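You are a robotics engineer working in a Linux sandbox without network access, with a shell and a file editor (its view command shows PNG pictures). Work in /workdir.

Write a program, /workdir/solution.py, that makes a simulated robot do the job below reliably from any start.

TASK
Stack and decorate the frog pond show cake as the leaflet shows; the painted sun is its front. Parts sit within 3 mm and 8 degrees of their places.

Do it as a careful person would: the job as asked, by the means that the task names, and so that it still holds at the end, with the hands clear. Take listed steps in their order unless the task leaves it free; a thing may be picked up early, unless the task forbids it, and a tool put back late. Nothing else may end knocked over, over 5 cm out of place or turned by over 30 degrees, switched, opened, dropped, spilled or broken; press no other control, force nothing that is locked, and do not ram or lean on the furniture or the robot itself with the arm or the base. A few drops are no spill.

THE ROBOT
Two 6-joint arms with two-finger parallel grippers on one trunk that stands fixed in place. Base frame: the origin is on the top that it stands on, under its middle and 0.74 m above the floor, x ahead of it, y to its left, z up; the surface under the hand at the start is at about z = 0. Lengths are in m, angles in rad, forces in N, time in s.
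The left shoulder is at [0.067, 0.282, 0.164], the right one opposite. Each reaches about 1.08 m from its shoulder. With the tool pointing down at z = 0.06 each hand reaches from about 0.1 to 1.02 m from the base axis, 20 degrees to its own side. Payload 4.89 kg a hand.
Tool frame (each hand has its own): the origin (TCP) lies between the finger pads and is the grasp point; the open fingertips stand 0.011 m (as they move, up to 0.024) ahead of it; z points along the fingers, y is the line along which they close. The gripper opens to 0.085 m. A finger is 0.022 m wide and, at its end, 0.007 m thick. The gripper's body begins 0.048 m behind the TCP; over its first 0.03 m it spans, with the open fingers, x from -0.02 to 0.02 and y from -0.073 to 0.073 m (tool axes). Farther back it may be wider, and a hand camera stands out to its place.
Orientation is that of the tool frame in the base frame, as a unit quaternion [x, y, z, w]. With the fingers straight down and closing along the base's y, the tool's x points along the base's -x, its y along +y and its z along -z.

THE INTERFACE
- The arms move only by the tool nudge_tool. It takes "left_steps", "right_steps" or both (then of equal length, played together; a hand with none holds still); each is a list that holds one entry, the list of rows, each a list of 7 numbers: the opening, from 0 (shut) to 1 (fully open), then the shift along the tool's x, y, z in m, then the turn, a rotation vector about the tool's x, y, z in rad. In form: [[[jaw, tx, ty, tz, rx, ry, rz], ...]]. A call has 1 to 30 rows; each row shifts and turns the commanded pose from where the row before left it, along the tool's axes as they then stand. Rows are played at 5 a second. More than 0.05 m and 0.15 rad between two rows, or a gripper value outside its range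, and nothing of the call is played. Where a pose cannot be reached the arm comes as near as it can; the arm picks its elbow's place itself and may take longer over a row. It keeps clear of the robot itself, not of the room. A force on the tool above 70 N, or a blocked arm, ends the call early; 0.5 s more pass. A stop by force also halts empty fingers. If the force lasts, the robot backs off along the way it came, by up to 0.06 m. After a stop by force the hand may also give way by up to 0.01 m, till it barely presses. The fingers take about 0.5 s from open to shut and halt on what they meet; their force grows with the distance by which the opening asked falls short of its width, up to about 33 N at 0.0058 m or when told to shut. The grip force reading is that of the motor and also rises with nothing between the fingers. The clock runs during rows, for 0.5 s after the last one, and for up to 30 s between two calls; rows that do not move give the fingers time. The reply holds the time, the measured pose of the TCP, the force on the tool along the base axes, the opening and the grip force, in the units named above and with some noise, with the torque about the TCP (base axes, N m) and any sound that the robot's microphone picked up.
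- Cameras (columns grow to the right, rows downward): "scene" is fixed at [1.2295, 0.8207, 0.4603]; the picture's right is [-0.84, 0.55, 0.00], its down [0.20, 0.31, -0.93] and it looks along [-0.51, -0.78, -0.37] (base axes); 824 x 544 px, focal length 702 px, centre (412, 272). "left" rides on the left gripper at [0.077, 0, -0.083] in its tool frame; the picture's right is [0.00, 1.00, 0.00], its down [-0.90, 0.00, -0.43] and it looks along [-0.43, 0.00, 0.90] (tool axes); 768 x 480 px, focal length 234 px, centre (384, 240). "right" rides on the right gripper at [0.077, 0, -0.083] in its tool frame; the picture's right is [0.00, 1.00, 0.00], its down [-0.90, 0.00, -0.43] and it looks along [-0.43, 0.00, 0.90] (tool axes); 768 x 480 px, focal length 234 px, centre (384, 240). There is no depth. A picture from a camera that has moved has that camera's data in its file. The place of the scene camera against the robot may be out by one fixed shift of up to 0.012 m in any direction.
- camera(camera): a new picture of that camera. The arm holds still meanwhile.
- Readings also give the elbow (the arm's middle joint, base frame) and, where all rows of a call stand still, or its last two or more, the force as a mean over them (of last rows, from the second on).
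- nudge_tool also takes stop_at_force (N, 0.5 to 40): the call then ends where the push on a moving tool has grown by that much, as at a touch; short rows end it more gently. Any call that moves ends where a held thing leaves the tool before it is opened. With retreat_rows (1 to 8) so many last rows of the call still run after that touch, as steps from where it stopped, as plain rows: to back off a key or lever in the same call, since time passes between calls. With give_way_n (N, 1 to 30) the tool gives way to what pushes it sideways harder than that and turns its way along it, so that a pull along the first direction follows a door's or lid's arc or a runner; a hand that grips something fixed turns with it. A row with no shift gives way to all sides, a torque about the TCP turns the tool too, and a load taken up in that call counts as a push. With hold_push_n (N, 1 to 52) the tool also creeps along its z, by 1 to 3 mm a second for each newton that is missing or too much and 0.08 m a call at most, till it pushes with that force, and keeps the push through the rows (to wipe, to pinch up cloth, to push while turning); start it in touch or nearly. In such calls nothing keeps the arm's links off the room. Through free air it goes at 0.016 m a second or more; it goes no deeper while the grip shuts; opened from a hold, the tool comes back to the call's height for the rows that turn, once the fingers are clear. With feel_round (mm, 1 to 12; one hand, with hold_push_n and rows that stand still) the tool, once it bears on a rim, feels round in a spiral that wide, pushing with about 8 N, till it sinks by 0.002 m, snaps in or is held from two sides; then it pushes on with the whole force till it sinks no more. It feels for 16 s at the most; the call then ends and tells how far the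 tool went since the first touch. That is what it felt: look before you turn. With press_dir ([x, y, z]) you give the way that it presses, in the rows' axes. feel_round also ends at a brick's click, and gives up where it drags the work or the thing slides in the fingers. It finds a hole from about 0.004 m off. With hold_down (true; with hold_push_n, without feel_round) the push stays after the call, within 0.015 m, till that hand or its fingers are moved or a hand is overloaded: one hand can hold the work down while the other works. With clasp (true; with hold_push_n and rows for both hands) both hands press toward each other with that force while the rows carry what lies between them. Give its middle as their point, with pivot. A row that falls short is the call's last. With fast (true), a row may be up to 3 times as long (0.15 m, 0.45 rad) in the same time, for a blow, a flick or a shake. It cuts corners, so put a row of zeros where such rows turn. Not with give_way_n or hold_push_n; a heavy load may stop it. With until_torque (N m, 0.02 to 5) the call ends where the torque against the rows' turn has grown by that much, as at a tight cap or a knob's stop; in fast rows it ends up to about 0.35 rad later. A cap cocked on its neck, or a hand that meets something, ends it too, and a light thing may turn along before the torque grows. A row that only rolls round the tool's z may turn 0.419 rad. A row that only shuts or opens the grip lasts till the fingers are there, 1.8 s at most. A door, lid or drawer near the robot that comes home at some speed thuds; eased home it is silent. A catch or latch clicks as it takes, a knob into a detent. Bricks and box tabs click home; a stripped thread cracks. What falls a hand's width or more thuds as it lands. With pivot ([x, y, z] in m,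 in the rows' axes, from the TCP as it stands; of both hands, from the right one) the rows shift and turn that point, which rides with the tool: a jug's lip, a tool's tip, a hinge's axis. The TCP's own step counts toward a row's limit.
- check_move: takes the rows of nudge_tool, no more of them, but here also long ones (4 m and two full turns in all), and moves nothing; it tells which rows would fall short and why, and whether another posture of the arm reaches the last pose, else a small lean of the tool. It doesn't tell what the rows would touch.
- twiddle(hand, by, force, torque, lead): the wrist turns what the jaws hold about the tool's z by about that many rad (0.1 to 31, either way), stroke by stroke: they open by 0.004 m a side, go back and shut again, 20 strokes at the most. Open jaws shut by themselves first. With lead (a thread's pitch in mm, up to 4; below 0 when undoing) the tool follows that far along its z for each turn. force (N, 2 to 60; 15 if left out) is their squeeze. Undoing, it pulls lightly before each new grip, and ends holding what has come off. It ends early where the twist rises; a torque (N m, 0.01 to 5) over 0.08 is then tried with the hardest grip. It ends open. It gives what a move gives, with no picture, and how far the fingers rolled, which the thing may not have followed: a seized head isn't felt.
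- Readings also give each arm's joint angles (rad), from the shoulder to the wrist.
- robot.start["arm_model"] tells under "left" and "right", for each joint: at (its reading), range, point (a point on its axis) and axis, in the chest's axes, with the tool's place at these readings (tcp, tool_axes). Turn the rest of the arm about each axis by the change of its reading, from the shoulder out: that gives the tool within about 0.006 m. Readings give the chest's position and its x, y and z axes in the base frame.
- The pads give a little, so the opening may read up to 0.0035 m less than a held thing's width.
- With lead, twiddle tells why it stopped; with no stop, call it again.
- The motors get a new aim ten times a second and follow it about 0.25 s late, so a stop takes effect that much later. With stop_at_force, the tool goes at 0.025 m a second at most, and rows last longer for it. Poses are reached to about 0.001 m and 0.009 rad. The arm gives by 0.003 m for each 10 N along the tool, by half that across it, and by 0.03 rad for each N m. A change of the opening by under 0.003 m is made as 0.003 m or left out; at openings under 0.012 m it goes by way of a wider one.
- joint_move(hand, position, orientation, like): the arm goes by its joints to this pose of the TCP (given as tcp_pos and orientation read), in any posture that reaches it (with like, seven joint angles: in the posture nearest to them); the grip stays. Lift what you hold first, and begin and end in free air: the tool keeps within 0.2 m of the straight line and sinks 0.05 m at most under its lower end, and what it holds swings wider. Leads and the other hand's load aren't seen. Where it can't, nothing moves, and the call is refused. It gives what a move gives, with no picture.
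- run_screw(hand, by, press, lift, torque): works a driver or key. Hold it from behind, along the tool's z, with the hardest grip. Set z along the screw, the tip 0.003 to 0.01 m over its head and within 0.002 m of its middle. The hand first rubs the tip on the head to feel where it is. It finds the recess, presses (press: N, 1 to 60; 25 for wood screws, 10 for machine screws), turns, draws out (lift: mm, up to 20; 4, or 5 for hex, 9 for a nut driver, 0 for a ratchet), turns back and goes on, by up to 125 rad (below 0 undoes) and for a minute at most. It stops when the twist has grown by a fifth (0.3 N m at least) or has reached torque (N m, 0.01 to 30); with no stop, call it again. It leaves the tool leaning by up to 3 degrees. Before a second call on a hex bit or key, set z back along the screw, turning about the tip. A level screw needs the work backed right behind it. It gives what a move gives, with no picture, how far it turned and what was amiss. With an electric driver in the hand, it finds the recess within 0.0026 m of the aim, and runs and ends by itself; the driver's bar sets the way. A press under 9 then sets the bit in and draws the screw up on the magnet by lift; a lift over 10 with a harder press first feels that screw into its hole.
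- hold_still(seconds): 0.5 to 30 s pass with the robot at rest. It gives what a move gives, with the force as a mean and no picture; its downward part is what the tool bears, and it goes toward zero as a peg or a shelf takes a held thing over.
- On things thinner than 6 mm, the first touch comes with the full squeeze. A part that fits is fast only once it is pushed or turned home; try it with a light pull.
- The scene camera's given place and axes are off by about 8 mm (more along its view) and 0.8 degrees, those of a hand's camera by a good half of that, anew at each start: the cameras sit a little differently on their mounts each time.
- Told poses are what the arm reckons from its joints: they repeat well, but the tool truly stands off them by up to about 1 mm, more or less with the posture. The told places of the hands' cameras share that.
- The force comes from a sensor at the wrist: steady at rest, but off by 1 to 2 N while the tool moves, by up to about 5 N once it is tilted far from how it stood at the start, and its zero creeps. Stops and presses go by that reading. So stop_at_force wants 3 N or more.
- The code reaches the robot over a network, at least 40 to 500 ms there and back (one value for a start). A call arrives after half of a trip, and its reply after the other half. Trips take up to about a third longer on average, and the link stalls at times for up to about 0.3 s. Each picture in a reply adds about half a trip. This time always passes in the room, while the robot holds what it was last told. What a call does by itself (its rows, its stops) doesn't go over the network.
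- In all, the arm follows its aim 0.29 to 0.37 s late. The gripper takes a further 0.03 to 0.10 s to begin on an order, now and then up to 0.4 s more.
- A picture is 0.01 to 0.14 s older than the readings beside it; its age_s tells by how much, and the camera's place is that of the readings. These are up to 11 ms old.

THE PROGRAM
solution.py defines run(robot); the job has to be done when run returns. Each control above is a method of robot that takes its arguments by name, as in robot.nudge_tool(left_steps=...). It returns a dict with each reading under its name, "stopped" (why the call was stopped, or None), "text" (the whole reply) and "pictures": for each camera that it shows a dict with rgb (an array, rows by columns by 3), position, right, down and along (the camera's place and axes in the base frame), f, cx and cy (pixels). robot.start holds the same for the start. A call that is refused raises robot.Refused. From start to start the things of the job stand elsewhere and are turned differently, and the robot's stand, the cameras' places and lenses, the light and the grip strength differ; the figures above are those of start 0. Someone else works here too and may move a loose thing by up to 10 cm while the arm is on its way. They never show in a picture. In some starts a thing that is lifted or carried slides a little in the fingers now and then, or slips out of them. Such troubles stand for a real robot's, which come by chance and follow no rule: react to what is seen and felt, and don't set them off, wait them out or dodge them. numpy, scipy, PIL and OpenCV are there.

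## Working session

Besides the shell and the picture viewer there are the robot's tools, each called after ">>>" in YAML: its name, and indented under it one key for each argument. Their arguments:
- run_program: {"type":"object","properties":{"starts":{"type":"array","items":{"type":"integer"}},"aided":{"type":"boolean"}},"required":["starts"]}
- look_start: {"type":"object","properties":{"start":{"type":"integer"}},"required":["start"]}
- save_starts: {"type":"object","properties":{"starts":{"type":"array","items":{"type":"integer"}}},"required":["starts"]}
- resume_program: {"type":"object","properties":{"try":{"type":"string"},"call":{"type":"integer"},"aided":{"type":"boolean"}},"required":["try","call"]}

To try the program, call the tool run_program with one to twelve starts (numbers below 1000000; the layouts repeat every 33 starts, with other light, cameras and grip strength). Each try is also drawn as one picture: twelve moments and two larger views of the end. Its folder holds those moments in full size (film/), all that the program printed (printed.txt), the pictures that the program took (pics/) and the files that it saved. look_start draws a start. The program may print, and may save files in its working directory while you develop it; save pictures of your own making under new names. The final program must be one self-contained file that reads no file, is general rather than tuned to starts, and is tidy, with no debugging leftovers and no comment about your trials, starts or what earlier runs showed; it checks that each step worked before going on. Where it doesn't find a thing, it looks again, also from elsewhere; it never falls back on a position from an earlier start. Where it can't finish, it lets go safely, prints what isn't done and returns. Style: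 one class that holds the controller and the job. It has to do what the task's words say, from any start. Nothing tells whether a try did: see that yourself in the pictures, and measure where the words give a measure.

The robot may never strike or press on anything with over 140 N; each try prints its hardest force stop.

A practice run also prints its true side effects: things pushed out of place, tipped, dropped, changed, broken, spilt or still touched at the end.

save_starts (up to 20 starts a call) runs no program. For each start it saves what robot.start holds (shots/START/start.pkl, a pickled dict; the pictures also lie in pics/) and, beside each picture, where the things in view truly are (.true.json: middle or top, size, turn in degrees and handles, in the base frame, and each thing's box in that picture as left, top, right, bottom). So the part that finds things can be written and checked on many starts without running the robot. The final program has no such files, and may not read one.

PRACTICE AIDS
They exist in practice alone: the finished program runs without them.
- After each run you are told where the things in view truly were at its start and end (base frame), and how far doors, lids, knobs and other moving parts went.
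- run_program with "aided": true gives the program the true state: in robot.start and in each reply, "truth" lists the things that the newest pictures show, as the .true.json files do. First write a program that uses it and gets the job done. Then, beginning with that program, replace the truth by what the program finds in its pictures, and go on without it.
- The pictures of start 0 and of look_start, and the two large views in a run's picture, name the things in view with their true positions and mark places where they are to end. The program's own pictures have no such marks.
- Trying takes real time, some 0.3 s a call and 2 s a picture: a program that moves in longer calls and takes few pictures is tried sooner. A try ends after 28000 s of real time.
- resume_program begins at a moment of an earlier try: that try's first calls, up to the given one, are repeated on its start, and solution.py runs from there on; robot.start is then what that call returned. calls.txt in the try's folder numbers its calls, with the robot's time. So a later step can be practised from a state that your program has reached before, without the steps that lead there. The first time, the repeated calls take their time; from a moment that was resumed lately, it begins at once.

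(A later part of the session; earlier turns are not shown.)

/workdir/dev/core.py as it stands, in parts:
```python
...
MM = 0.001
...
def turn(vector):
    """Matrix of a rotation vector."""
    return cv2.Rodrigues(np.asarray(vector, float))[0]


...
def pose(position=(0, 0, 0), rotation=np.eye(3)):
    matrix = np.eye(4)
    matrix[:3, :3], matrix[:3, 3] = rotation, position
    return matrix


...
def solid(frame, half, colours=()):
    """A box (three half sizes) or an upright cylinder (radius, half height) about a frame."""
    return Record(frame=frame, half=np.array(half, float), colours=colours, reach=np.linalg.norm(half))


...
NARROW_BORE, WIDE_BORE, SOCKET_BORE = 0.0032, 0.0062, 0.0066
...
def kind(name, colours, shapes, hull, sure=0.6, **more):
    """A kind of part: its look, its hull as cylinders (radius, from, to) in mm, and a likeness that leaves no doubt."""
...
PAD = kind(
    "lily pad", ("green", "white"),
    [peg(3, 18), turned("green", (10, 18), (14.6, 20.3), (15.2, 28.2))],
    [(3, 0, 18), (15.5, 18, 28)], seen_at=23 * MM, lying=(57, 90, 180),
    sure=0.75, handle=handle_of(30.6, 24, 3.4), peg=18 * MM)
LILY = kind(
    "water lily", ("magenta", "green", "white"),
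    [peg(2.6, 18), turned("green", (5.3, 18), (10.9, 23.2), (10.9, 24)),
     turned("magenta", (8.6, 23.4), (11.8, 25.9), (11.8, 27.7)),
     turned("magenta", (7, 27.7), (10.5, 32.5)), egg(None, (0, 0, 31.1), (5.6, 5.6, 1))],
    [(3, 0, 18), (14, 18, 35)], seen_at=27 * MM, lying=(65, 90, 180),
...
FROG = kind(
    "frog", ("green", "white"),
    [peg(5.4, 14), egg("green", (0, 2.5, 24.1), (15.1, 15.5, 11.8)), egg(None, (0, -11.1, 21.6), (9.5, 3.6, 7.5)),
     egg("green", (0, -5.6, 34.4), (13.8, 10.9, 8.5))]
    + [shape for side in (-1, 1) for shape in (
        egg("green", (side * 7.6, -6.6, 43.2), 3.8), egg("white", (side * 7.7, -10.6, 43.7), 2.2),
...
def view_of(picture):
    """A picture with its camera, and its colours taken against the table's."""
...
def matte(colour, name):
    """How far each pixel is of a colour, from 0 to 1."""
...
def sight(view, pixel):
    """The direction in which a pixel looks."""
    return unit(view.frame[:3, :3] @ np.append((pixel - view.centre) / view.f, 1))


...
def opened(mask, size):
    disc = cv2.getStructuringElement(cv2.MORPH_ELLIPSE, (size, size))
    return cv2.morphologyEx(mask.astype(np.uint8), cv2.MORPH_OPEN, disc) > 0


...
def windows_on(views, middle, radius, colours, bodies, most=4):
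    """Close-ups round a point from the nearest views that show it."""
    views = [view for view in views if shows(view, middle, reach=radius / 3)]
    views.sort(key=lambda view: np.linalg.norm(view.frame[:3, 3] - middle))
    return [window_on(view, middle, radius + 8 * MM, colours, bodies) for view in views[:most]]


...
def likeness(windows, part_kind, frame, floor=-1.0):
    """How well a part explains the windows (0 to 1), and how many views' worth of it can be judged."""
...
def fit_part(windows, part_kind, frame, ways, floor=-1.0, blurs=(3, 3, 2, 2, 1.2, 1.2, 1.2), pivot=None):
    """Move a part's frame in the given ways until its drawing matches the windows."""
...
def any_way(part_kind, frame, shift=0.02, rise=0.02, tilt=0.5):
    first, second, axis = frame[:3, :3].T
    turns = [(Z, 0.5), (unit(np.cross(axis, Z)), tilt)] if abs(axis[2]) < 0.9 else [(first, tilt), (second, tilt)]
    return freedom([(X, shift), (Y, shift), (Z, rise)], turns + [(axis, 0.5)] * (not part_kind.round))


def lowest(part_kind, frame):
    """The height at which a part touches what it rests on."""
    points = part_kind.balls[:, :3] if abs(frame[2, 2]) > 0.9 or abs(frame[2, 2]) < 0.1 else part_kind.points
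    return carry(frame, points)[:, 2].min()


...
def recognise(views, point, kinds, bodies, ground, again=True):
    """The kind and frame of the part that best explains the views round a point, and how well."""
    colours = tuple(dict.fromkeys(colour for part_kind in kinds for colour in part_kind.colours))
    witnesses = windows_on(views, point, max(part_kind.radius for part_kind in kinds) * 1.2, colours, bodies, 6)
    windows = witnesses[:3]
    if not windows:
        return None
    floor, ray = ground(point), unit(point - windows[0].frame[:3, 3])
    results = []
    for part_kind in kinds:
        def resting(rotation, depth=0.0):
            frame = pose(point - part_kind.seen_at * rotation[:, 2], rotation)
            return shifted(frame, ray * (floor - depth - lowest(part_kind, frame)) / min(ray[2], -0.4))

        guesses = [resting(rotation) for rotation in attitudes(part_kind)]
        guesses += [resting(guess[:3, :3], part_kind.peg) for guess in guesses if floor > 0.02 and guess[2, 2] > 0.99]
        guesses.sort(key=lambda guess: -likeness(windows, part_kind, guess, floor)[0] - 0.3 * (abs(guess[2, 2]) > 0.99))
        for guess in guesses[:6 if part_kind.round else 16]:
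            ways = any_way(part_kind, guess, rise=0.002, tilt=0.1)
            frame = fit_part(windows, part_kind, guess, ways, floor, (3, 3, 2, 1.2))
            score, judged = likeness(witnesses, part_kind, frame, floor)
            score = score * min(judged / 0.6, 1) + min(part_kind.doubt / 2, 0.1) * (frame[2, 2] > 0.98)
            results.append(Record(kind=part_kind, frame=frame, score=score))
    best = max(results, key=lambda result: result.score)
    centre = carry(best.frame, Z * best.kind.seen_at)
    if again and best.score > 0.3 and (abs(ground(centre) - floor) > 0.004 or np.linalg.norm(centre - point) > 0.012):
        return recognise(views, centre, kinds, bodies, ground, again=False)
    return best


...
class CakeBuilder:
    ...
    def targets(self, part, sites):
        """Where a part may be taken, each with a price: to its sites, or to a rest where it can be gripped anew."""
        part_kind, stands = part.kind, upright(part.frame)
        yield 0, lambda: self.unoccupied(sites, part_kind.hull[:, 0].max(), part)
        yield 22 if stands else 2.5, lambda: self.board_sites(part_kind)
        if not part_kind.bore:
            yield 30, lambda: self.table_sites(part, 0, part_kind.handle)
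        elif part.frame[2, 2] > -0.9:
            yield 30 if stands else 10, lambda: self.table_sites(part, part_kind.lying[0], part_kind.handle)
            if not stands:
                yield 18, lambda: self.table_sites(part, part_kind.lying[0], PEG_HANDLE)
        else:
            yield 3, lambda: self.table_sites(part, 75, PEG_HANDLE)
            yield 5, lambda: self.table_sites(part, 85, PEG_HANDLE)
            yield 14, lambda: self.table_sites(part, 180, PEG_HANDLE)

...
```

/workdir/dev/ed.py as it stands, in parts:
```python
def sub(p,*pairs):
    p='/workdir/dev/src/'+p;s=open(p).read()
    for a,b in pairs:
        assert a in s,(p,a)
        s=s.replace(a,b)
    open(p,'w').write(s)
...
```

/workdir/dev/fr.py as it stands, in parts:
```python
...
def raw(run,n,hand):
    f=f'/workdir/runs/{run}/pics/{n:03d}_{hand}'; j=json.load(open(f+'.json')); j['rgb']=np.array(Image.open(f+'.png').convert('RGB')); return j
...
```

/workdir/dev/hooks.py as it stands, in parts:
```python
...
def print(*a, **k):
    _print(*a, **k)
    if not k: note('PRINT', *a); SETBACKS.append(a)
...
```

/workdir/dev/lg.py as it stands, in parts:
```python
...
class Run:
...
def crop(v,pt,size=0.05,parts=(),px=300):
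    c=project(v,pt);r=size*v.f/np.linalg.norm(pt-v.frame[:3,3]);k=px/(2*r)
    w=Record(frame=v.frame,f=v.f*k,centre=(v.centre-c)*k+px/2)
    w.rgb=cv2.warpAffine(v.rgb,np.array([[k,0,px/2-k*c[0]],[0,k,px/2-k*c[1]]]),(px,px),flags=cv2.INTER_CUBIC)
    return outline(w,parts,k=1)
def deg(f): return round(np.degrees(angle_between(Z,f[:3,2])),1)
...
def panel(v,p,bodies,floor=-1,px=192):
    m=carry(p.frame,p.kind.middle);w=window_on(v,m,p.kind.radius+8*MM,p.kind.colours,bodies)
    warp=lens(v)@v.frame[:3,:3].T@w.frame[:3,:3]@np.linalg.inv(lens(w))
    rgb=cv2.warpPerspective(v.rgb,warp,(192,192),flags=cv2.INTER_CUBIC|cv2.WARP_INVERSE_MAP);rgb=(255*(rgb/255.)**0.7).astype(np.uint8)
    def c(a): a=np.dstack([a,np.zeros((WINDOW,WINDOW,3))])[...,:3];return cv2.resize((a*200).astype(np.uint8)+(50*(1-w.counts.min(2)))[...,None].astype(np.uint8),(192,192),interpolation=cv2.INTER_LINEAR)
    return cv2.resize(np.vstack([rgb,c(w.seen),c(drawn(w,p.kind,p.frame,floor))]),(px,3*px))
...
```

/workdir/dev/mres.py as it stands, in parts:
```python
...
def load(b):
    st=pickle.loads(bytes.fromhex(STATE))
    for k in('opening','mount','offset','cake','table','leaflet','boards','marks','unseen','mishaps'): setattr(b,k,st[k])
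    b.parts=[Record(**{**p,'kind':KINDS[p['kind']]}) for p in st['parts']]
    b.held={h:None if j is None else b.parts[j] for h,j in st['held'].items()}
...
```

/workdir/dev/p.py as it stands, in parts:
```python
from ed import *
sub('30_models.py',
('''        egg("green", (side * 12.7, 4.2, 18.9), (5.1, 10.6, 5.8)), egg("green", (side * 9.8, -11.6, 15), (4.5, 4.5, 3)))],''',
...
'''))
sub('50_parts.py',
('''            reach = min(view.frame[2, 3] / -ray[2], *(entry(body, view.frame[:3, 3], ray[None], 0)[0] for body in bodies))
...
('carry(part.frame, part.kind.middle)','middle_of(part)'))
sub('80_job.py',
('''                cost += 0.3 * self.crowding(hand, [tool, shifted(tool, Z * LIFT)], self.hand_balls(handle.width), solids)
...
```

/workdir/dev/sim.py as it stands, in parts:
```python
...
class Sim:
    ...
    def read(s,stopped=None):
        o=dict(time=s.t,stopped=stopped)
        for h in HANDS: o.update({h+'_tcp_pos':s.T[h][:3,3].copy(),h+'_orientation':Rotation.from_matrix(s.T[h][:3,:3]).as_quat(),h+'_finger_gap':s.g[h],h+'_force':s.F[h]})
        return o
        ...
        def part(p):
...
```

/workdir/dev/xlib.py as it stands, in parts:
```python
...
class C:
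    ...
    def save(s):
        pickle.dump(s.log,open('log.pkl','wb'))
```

View /workdir/runs/033_start161/film.png

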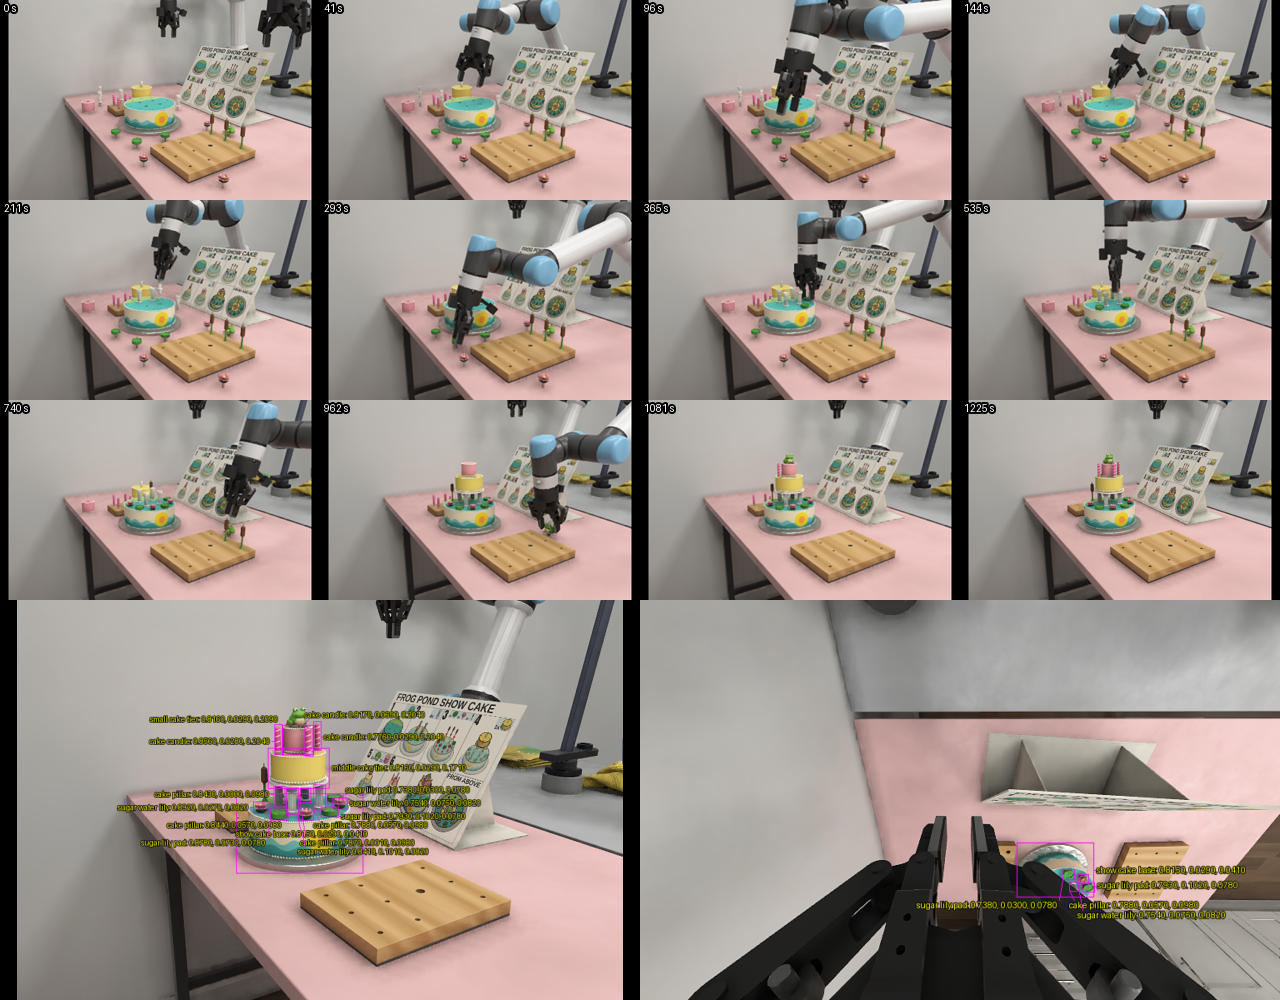

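```bash
cd /workdir/dev; cp -r src src_033; cat > fr2.py <<'E'
from fr import *
run='033_start148'
def V(n):
    j=raw(run,n,'left'); v=view_of(j); v.rgb=j['rgb']; v.free[300:]=0; return v
table=[solid(pose((0.7,0,-0.05)),(0.5,0.8,0.05))]
def green(v):
    m=opened(matte(v.colour,'green')>0.5,3).astype(np.uint8); m[:, :280]=0; m[:,490:]=0; m[:120]=0; m[300:]=0
    n,l,st,ce=cv2.connectedComponentsWithStats(m); return ce[1+st[1:,4].argmax()]
ims=[]
for ns in [(549,551,553),(555,558,560),(567,569),(571,573),(630,632),(645,647),(649,652),(665,667),(670,672),(688,690),(707,709)]:
    vs=[V(n) for n in ns]
    v=vs[0]; d=sight(v,green(v)); p=v.frame[:3,3]+d*(0.016-v.frame[2,3])/d[2]
    out=[]
    for ly in [(95,),(55,95,140)]:
        FROG.lying=ly; t=time.time()
        g=recognise(vs,p,[PAD,LILY,FROG],table,lambda q:0.0); dn=-g.frame[2,:3]
        out.append(f"{g.kind.name} sc {g.score:.2f} tilt {deg(g.frame)} az {np.degrees(np.arctan2(dn[1],dn[0])):.0f} low {lowest(g.kind,g.frame)*1e3:.1f} {time.time()-t:.1f}s")
    print(ns,p.round(3),*out,sep=' | ')
    ims.append(np.vstack([crop(vs[-1],p,0.04,[],170),crop(vs[-1],p,0.04,[g],170)]))
Image.fromarray(np.hstack(ims)).save('/workdir/v/a.png')
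E
python fr2.py
```

```text
(549, 551, 553) | [0.877 0.369 0.016] | frog sc 0.58 tilt 37.0 az 131 low -1.9 1.6s | frog sc 0.58 tilt 37.0 az 131 low -1.9 1.7s
(555, 558, 560) | [0.875 0.372 0.016] | frog sc 0.54 tilt 21.8 az 61 low -7.7 1.6s | frog sc 0.54 tilt 21.8 az 61 low -7.7 1.8s
(567, 569) | [0.876 0.368 0.016] | frog sc 0.56 tilt 27.7 az 131 low -4.3 1.1s | frog sc 0.56 tilt 27.7 az 131 low -4.3 1.2s
(571, 573) | [0.876 0.368 0.016] | frog sc 0.56 tilt 31.7 az 127 low 0.3 1.1s | frog sc 0.56 tilt 31.7 az 127 low 0.3 1.3s
(630, 632) | [0.874 0.373 0.016] | frog sc 0.53 tilt 18.2 az 73 low -6.7 1.2s | frog sc 0.58 tilt 164.0 az -148 low -8.6 1.3s
(645, 647) | [0.614 0.509 0.016] | frog sc 0.55 tilt 21.4 az 122 low -5.1 1.2s | frog sc 0.55 tilt 21.4 az 122 low -5.1 1.3s
(649, 652) | [0.614 0.509 0.016] | frog sc 0.52 tilt 21.7 az 41 low -4.9 1.2s | frog sc 0.55 tilt 35.8 az -87 low -4.7 1.3s
(665, 667) | [0.734 0.509 0.016] | frog sc 0.56 tilt 25.8 az 129 low -6.4 1.2s | frog sc 0.56 tilt 25.8 az 129 low -6.4 1.3s
(670, 672) | [0.734 0.508 0.016] | frog sc 0.53 tilt 32.0 az 129 low -1.3 1.1s | frog sc 0.55 tilt 30.5 az -96 low -5.6 1.2s
(688, 690) | [0.612 0.512 0.016] | frog sc 0.57 tilt 29.6 az 70 low -3.1 1.1s | frog sc 0.57 tilt 29.6 az 70 low -3.1 1.3s
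(707, 709) | [0.735 0.508 0.016] | frog sc 0.53 tilt 20.7 az 140 low -5.5 1.1s | frog sc 0.56 tilt 35.9 az -76 low -3.8 1.3s
```

View /workdir/v/a.png

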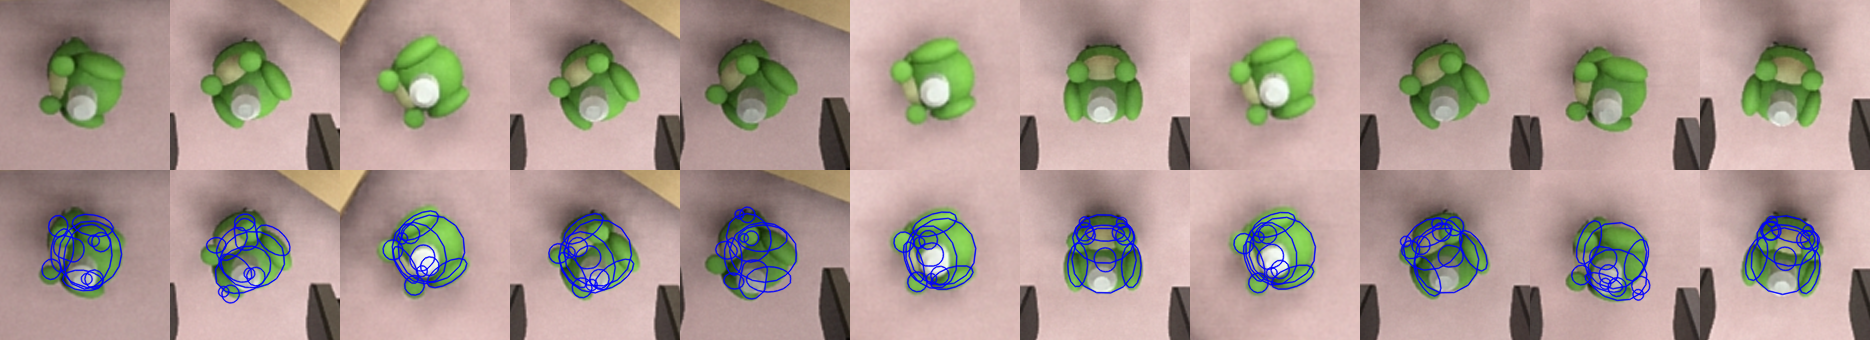

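```bash
cd /workdir/dev; cat > fr3.py <<'E'
from fr import *
run='033_start148'
def V(n):
    j=raw(run,n,'left'); v=view_of(j); v.rgb=j['rgb']; v.free[300:]=0; return v
table=[solid(pose((0.7,0,-0.05)),(0.5,0.8,0.05))]
def green(v):
    m=opened(matte(v.colour,'green')>0.5,3).astype(np.uint8); m[:, :280]=0; m[:,490:]=0; m[:120]=0; m[300:]=0
    n,l,st,ce=cv2.connectedComponentsWithStats(m); return ce[1+st[1:,4].argmax()]
SETS=[(549,551,553),(555,558,560),(567,569),(571,573),(630,632),(645,647),(649,652),(665,667),(670,672),(688,690),(707,709)]
if __name__=='__main__':
  ims=[]
  for ns in SETS:
    vs=[V(n) for n in ns]
    v=vs[0]; d=sight(v,green(v)); p=v.frame[:3,3]+d*(0.016-v.frame[2,3])/d[2]
    W=windows_on(vs,p,FROG.radius*1.2,FROG.colours,table)
    G=[]
    for yaw in np.radians(range(0,360,15)):
        R=turn(Z*yaw)@turn(-X*np.radians(141)); f=pose(p-0.025*R[:,2],R); G.append((likeness(W,FROG,f,0)[0],f))
    G.sort(key=lambda g:-g[0]); print(np.round([g[0] for g in G[:8]],2),end=' ')
    F=[fit_part(W,FROG,f,any_way(FROG,f,rise=0.002,tilt=0.1),0) for _,f in G[:8]]
    f=max(F,key=lambda f:likeness(W,FROG,f,0)[0]); dn=-f[2,:3]
    print(ns,f"sc {likeness(W,FROG,f,0)[0]:.2f} tilt {deg(f)} az {np.degrees(np.arctan2(dn[1],dn[0])):.0f} low {lowest(FROG,f)*1e3:.1f}")
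    ims.append(panel(vs[-1],Record(kind=FROG,frame=f),table,0,170))
  Image.fromarray(np.hstack(ims)).save('/workdir/v/a.png')
E
python fr3.py; grep -n "lying" core.py | cut -c1-160
```

```text
[0.4  0.4  0.4  0.4  0.4  0.39 0.39 0.39] (549, 551, 553) sc 0.79 tilt 178.8 az 149 low -6.9
[0.37 0.36 0.35 0.35 0.35 0.35 0.35 0.35] (555, 558, 560) sc 0.75 tilt 176.3 az 128 low -9.1
[0.43 0.42 0.42 0.42 0.41 0.4  0.4  0.39] (567, 569) sc 0.79 tilt 177.3 az 121 low -10.9
[0.45 0.44 0.43 0.42 0.42 0.4  0.39 0.39] (571, 573) sc 0.83 tilt 175.7 az 126 low -6.7
[0.36 0.35 0.34 0.34 0.34 0.33 0.33 0.32] (630, 632) sc 0.74 tilt 176.9 az 98 low -6.9
[0.43 0.42 0.42 0.41 0.41 0.4  0.39 0.39] (645, 647) sc 0.80 tilt 177.5 az 124 low -11.8
[0.45 0.44 0.43 0.42 0.42 0.41 0.39 0.38] (649, 652) sc 0.79 tilt 175.2 az 100 low -6.1
[0.42 0.42 0.42 0.41 0.41 0.4  0.39 0.39] (665, 667) sc 0.78 tilt 177.3 az 133 low -10.7
[0.45 0.44 0.43 0.43 0.42 0.4  0.39 0.39] (670, 672) sc 0.84 tilt 176.1 az 116 low -6.5
[0.38 0.38 0.38 0.37 0.37 0.37 0.36 0.36] (688, 690) sc 0.81 tilt 177.3 az 119 low -6.6
[0.46 0.46 0.44 0.44 0.43 0.42 0.4  0.39] (707, 709) sc 0.78 tilt 175.5 az 88 low -6.3
446:    [(6, 0, 18), (10.5, 18, 22), (7.5, 22, 56), (10, 56, 68)], seen_at=36 * MM, lying=(90,),
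451:    [(3, 0, 18), (15.5, 18, 28)], seen_at=23 * MM, lying=(57, 90, 180),
458:    [(3, 0, 18), (14, 18, 35)], seen_at=27 * MM, lying=(65, 90, 180),
465:    [(3, 0, 16), (6, 16, 22), (3, 22, 52), (6, 52, 82), (1.5, 82, 91)], seen_at=67 * MM, lying=(90,),
471:    [(3, 0, 13), (7, 13, 18), (5, 18, 59), (1, 59, 62)], seen_at=37 * MM, lying=(92,),
482:    [(6, 0, 12), (19, 12, 34), (15, 34, 48)], seen_at=28 * MM, lying=(95,),
489:    [(46, 0, 8), (56, 8, 15), (52, 15, 63), (6, 63, 93)], seen_at=58 * MM, lying=(),
495:    [(27, 0, 46)], seen_at=34 * MM, lying=(90,),
537:    """The turns about its axis at which a part may be taken: a lying one only with fingers about level."""
1020:    return spins + [turn(Z * yaw) @ turn(Y * np.radians(tilt)) @ spin for tilt in part_kind.lying
1668:        part_kind, tilts = part.kind, np.radians((0, *part.kind.lying))
1842:            yield 30 if stands else 10, lambda: self.table_sites(part, part_kind.lying[0], part_kind.handle)
1844:                yield 18, lambda: self.table_sites(part, part_kind.lying[0], PEG_HANDLE)
```

View /workdir/v/a.png

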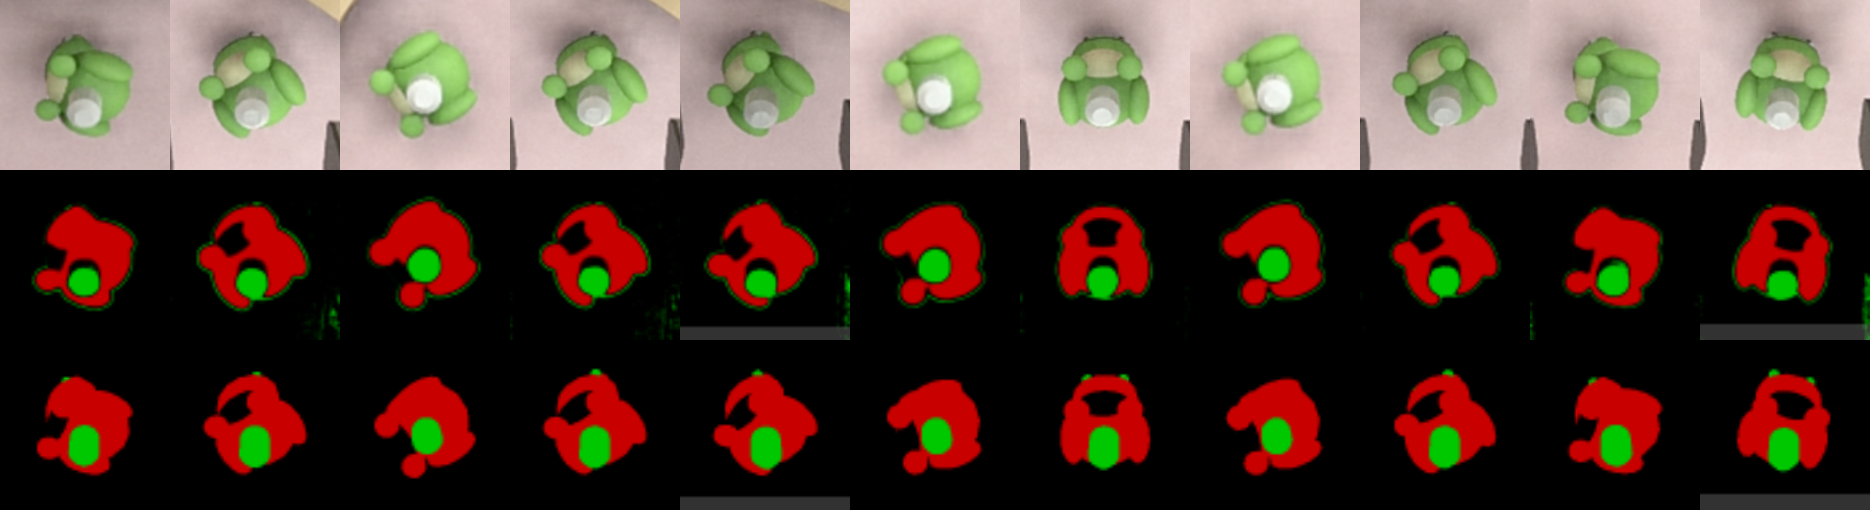

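```bash
cd /workdir/dev; python - <<'E'
from ed import *
sub('30_models.py',("seen_at=28 * MM, lying=(95,),","seen_at=28 * MM, lying=(95, 180),"))
sub('50_parts.py',("guesses[:6 if part_kind.round else 16]","guesses[:6 if part_kind.round else 28]"))
sub('80_job.py',("        elif part.frame[2, 2] > -0.9:\n","        elif part.frame[2, 2] > -0.9 or part_kind.bore == WIDE_BORE:\n"))
E
cat src/*.py > core.py; sed -i 's/for ly in \[(95,),(55,95,140)\]/for ly in [(95,180)]/' fr2.py; python fr2.py
cat > ab.py <<'E'
from lg import *
r=Run('031_start128')
print(os.popen(f"grep -n -B6 -A6 STOP {r.dir}/notes.txt | cut -c1-170").read())
E
python ab.py
```

```text
(549, 551, 553) | [0.877 0.369 0.016] | frog sc 0.79 tilt 178.8 az -168 low -6.7 2.3s
(555, 558, 560) | [0.875 0.372 0.016] | frog sc 0.75 tilt 177.2 az 145 low -8.0 2.4s
(567, 569) | [0.876 0.368 0.016] | frog sc 0.78 tilt 177.4 az 167 low -9.1 1.6s
(571, 573) | [0.876 0.368 0.016] | frog sc 0.84 tilt 177.5 az 138 low -4.3 1.6s
(630, 632) | [0.874 0.373 0.016] | frog sc 0.74 tilt 178.4 az 164 low -6.2 1.6s
(645, 647) | [0.614 0.509 0.016] | frog sc 0.79 tilt 177.9 az 173 low -9.7 1.6s
(649, 652) | [0.614 0.509 0.016] | frog sc 0.80 tilt 177.8 az 96 low -2.8 1.6s
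(665, 667) | [0.734 0.509 0.016] | frog sc 0.78 tilt 177.5 az 173 low -9.6 1.6s
(670, 672) | [0.734 0.508 0.016] | frog sc 0.84 tilt 177.7 az 129 low -4.5 1.5s
(688, 690) | [0.612 0.512 0.016] | frog sc 0.81 tilt 178.5 az 157 low -4.1 1.6s
(707, 709) | [0.735 0.508 0.016] | frog sc 0.78 tilt 177.6 az 90 low -3.6 1.5s
12-CHOOSE right pillar [ 904.9 -290.3    2.2] 0.9 cost 0.18 cake cpu 36
13-  refit True pillar pic23 [ 906.6 -290.9    0. ] 0.0 0.95
14-  refit True pillar pic24 [ 906.5 -291.2    0. ] 0.0 0.93
15-PICK 65-76 pic24 right pillar [ 906.5 -291.2    0. ] 0.0 sc 0.93 lean 15 spin 90 gap 20.4 Fz 0.6
16-  grip pic25 [0.4 0.3 1.7] [-0.1 -0.   0. ] sc 0.87
17-  aim True [ 0.  -0.4  0.2]
18:  call 85 STOP stopped in row 4 (right hand): the force on the tool changed by as much as was asked; the commanded pose now lies on the row's line, as far along as the
19-  in [-0.2  0.2 -1.5] F [2.2 0.3 2.3] calls 7
20-  conf True pic26 0.84 [ 0. -0.  0.] cake t 199
21-CHOOSE right pillar [ 802.9 -285.1    1.5] 1.2 cost 0.21 cake cpu 38
22-  refit True pillar pic27 [ 803.7 -286.1    0. ] 0.0 0.94
23-  refit True pillar pic28 [ 803.4 -286.3    0. ] 0.0 0.9
24-PICK 88-99 pic28 right pillar [ 803.4 -286.3    0. ] 0.0 sc 0.9 lean 15 spin 90 gap 20.4 Fz 0.8
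25-  grip pic29 [ 0.3 -0.5  1.2] [ 0.1 -0.  -0. ] sc 0.92
26-  aim True [-0.1 -0.1 -0. ]
27:  call 108 STOP stopped in row 3 (right hand): the force on the tool changed by as much as was asked; the commanded pose now lies on the row's line, as far along as th
28-  in [ 0.5  0.3 -1.3] F [ 2.1 -0.9  2.4] calls 7
29-  conf True pic30 0.94 [0. 0. 0.] cake t 240
30-CHOOSE right pillar [626.6 -57.4   1.2] 0.6 cost 0.29 cake cpu 39
31-  refit True pillar pic31 [627.2 -58.5   0. ] 0.0 0.96
32-  refit True pillar pic32 [627.1 -58.3   0. ] 0.0 0.95
33-PICK 111-120 pic32 right pillar [627.1 -58.3   0. ] 0.0 sc 0.95 lean 15 spin 90 gap 19.2 Fz 0.5
--
58-CHOOSE left lily pad [976.7  92.6   0. ] 0.0 cost 12.81 cake cpu 103
59-LEAFLET left [ 0.0283 -0.0277  0.    ] [ 11.9 -27.9   0. ] -4.2 0.002416880646263747
60-CHOOSE left lily pad [976.7  92.6   0. ] 0.0 cost 12.89 cake cpu 104
61-UNBLOCK left   12.9 cpu 104
62-  refit True lily pad pic46 [976.6  92.4   0. ] 0.0 0.93
63-  refit True lily pad pic47 [976.8  92.7   0. ] 0.0 0.92
64:  call 194 STOP stopped in row 6 (left hand): the arm was blocked (upper arm on something outside); the commanded pose is now the measured one
65-PRINT setback: the left hand was stopped: stopped in row 6 (left hand): the arm was blocked (upper arm on something outside); the commanded pose is now the measured on
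66-CHOOSE left lily pad [976.8  92.7   0. ] 0.0 cost 12.72 cake cpu 106
67-  refit True lily pad pic48 [976.7  92.6   0. ] 0.0 0.94
68-  refit True lily pad pic49 [976.8  92.4   0. ] 0.0 0.91
69:  call 202 STOP stopped in row 3 (left hand): the arm was blocked (upper arm on something outside); the commanded pose is now the measured one
70-PRINT setback: the left hand was stopped: stopped in row 3 (left hand): the arm was blocked (upper arm on something outside); the commanded pose is now the measured on
71-CHOOSE left lily pad [976.8  92.4   0. ] 0.0 cost 37.65 TABLE cpu 110
72-  refit True lily pad pic50 [977.   92.6   0. ] 0.0 0.94
73-  refit True lily pad pic51 [977.1  92.7   0. ] 0.0 0.9
74-PICK 203-214 pic51 left lily pad [977.1  92.7   0. ] 0.0 sc 0.9 lean 45 spin 90 gap 30.4 Fz 0.4
75-  aim True [0. 0. 0.]
--
95-CHOOSE left water lily [604.5 464.7   5.4] 64.9 cost 2.14 cake cpu 137
96-  refit True water lily pic65 [604.5 462.7   1.4] 65.0 0.7
97-  refit True water lily pic66 [604.4 462.3   1.4] 65.0 0.72
98-PICK 268-279 pic66 left water lily [604.4 462.3   1.4] 65.0 sc 0.72 lean 0 spin 90 gap 26.9 Fz 0.8
99-  grip pic67 [ 0.  -0.2  1.7] [-0. -0.  0.] sc 0.67
100-  aim True [ 0.6  0.4 -0.2]
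101:  call 299 STOP stopped in row 4 (left hand): the force on the tool changed by as much as was asked; the commanded pose now lies on the row's line, as far along as th
102-  grip pic68 [-0.  -0.2  0.1] [0.1 0.  0. ] sc 0.58
103-  in [-0.9  1.7 -1.5] F [0.9 0.7 0.6] calls 18
104-  conf True pic69 0.66 [0. 0. 0.] cake t 700
105-CHOOSE left water lily [984.5 305.3  -0. ] 9.5 cost 2.25 cake cpu 148
106-  refit True water lily pic70 [980.4 307.4   0. ] 0.0 0.8
107-  refit True water lily pic71 [980.6 307.4   0. ] 0.0 0.76
--
121-CHOOSE left bulrush [717.8 270.9   7.9] 0.9 cost 0.16 cake cpu 161
122-  refit True bulrush pic78 [717.6 270.    8.6] 0.0 0.81
123-  refit True bulrush pic79 [717.6 270.    8.6] 0.0 0.84
124-PICK 347-358 pic79 left bulrush [717.6 270.    8.6] 0.0 sc 0.84 lean 0 spin 90 gap 12.4 Fz -1.0
125-  grip pic80 [ 0.  -0.   0.6] [ 0. -0. -0.] sc 0.8
126-  aim True [ 0.   0.2 -0. ]
127:  call 367 STOP stopped in row 3 (left hand): the force on the tool changed by as much as was asked; the commanded pose now lies on the row's line, as far along as th
128-  in [-0.  -0.5 -1.1] F [0.9 0.6 0.3] calls 7
129-  conf True pic81 0.81 [-0. -0.  0.] cake t 834
130-CHOOSE left bulrush [715.3 333.6   7.4] 1.6 cost 0.25 cake cpu 163
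131-  refit True bulrush pic82 [714.8 332.1   8.6] 0.0 0.81
132-  refit True bulrush pic83 [714.9 331.9   8.6] 0.0 0.83
133-PICK 370-381 pic83 left bulrush [714.9 331.9   8.6] 0.0 sc 0.83 lean 15 spin 90 gap 12.4 Fz -1.0
--
187-CHOOSE right candle [ 876.2 -185.7   12.5] 0.7 cost 0.59 cake cpu 245
188-  refit True candle pic113 [ 876.7 -186.    11.8] 0.0 0.73
189-  refit True candle pic114 [ 877.1 -186.1   11.8] 0.0 0.7
190-PICK 538-550 pic114 right candle [ 877.1 -186.1   11.8] 0.0 sc 0.7 lean 10 spin 90 gap 10.0 Fz 0.1
191-  grip pic115 [0.1 0.1 0.4] [-0. -0.  0.] sc 0.69
192-  aim True [0.1 0.3 0. ]
193:  call 559 STOP stopped in row 4 (right hand): the force on the tool changed by as much as was asked; the commanded pose now lies on the row's line, as far along as t
194-  in [-0.  -0.  -0.7] F [ 0.5 -0.4  1.7] calls 7
195-  conf True pic116 0.59 [-0. -0. -0.] cake t 1262
196-CHOOSE right candle [ 822.1 -184.8   12.8] 1.7 cost 0.46 cake cpu 251
197-  refit True candle pic117 [ 823.9 -187.4   11.8] 0.0 0.75
198-  refit True candle pic118 [ 823.6 -187.    11.8] 0.0 0.64
199-PICK 562-570 pic118 right candle [ 823.6 -187.    11.8] 0.0 sc 0.64 lean 10 spin 90 gap 10.0 Fz 0.2
200-  grip pic119 [0.1 0.1 0.3] [-0. -0.  0.] sc 0.6
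201-  aim True [-0.1 -0.2 -0. ]
202:  call 589 STOP stopped in row 4 (right hand): the force on the tool changed by as much as was asked; the commanded pose now lies on the row's line, as far along as t
203-  grip pic120 [-0.1 -0.  -0.3] [ 0.  0. -0.] sc 0.6
204-  in [ 2.1 -0.2 -0.9] F [0.8 0.1 2. ] calls 18
205-  conf True pic121 0.57 [-0. -0. -0.] cake t 1319
206-cpu 254 sim 1324.1 calls 595 pics 123
```

```bash
cd /workdir/dev; python - <<'E'
import glob,json,numpy as np,cv2
from PIL import Image
fs=sorted(glob.glob('/workdir/runs/033_start146/pics/*_right.png'))
print(len(fs))
ims=[]
for f in fs:
    im=np.array(Image.open(f).convert('RGB')); j=json.load(open(f[:-4]+'.json'))
    s=cv2.resize(im[100:380,160:608],(192,120),interpolation=cv2.INTER_AREA); cv2.putText(s,f.split('/')[-1][:3],(3,14),0,0.5,(0,0,255),2); ims.append(s)
while len(ims)%10: ims.append(ims[0]*0)
Image.fromarray(np.vstack([np.hstack(ims[i:i+10]) for i in range(0,len(ims),10)])).save('/workdir/v/b.png')
E
```

```text
59
```

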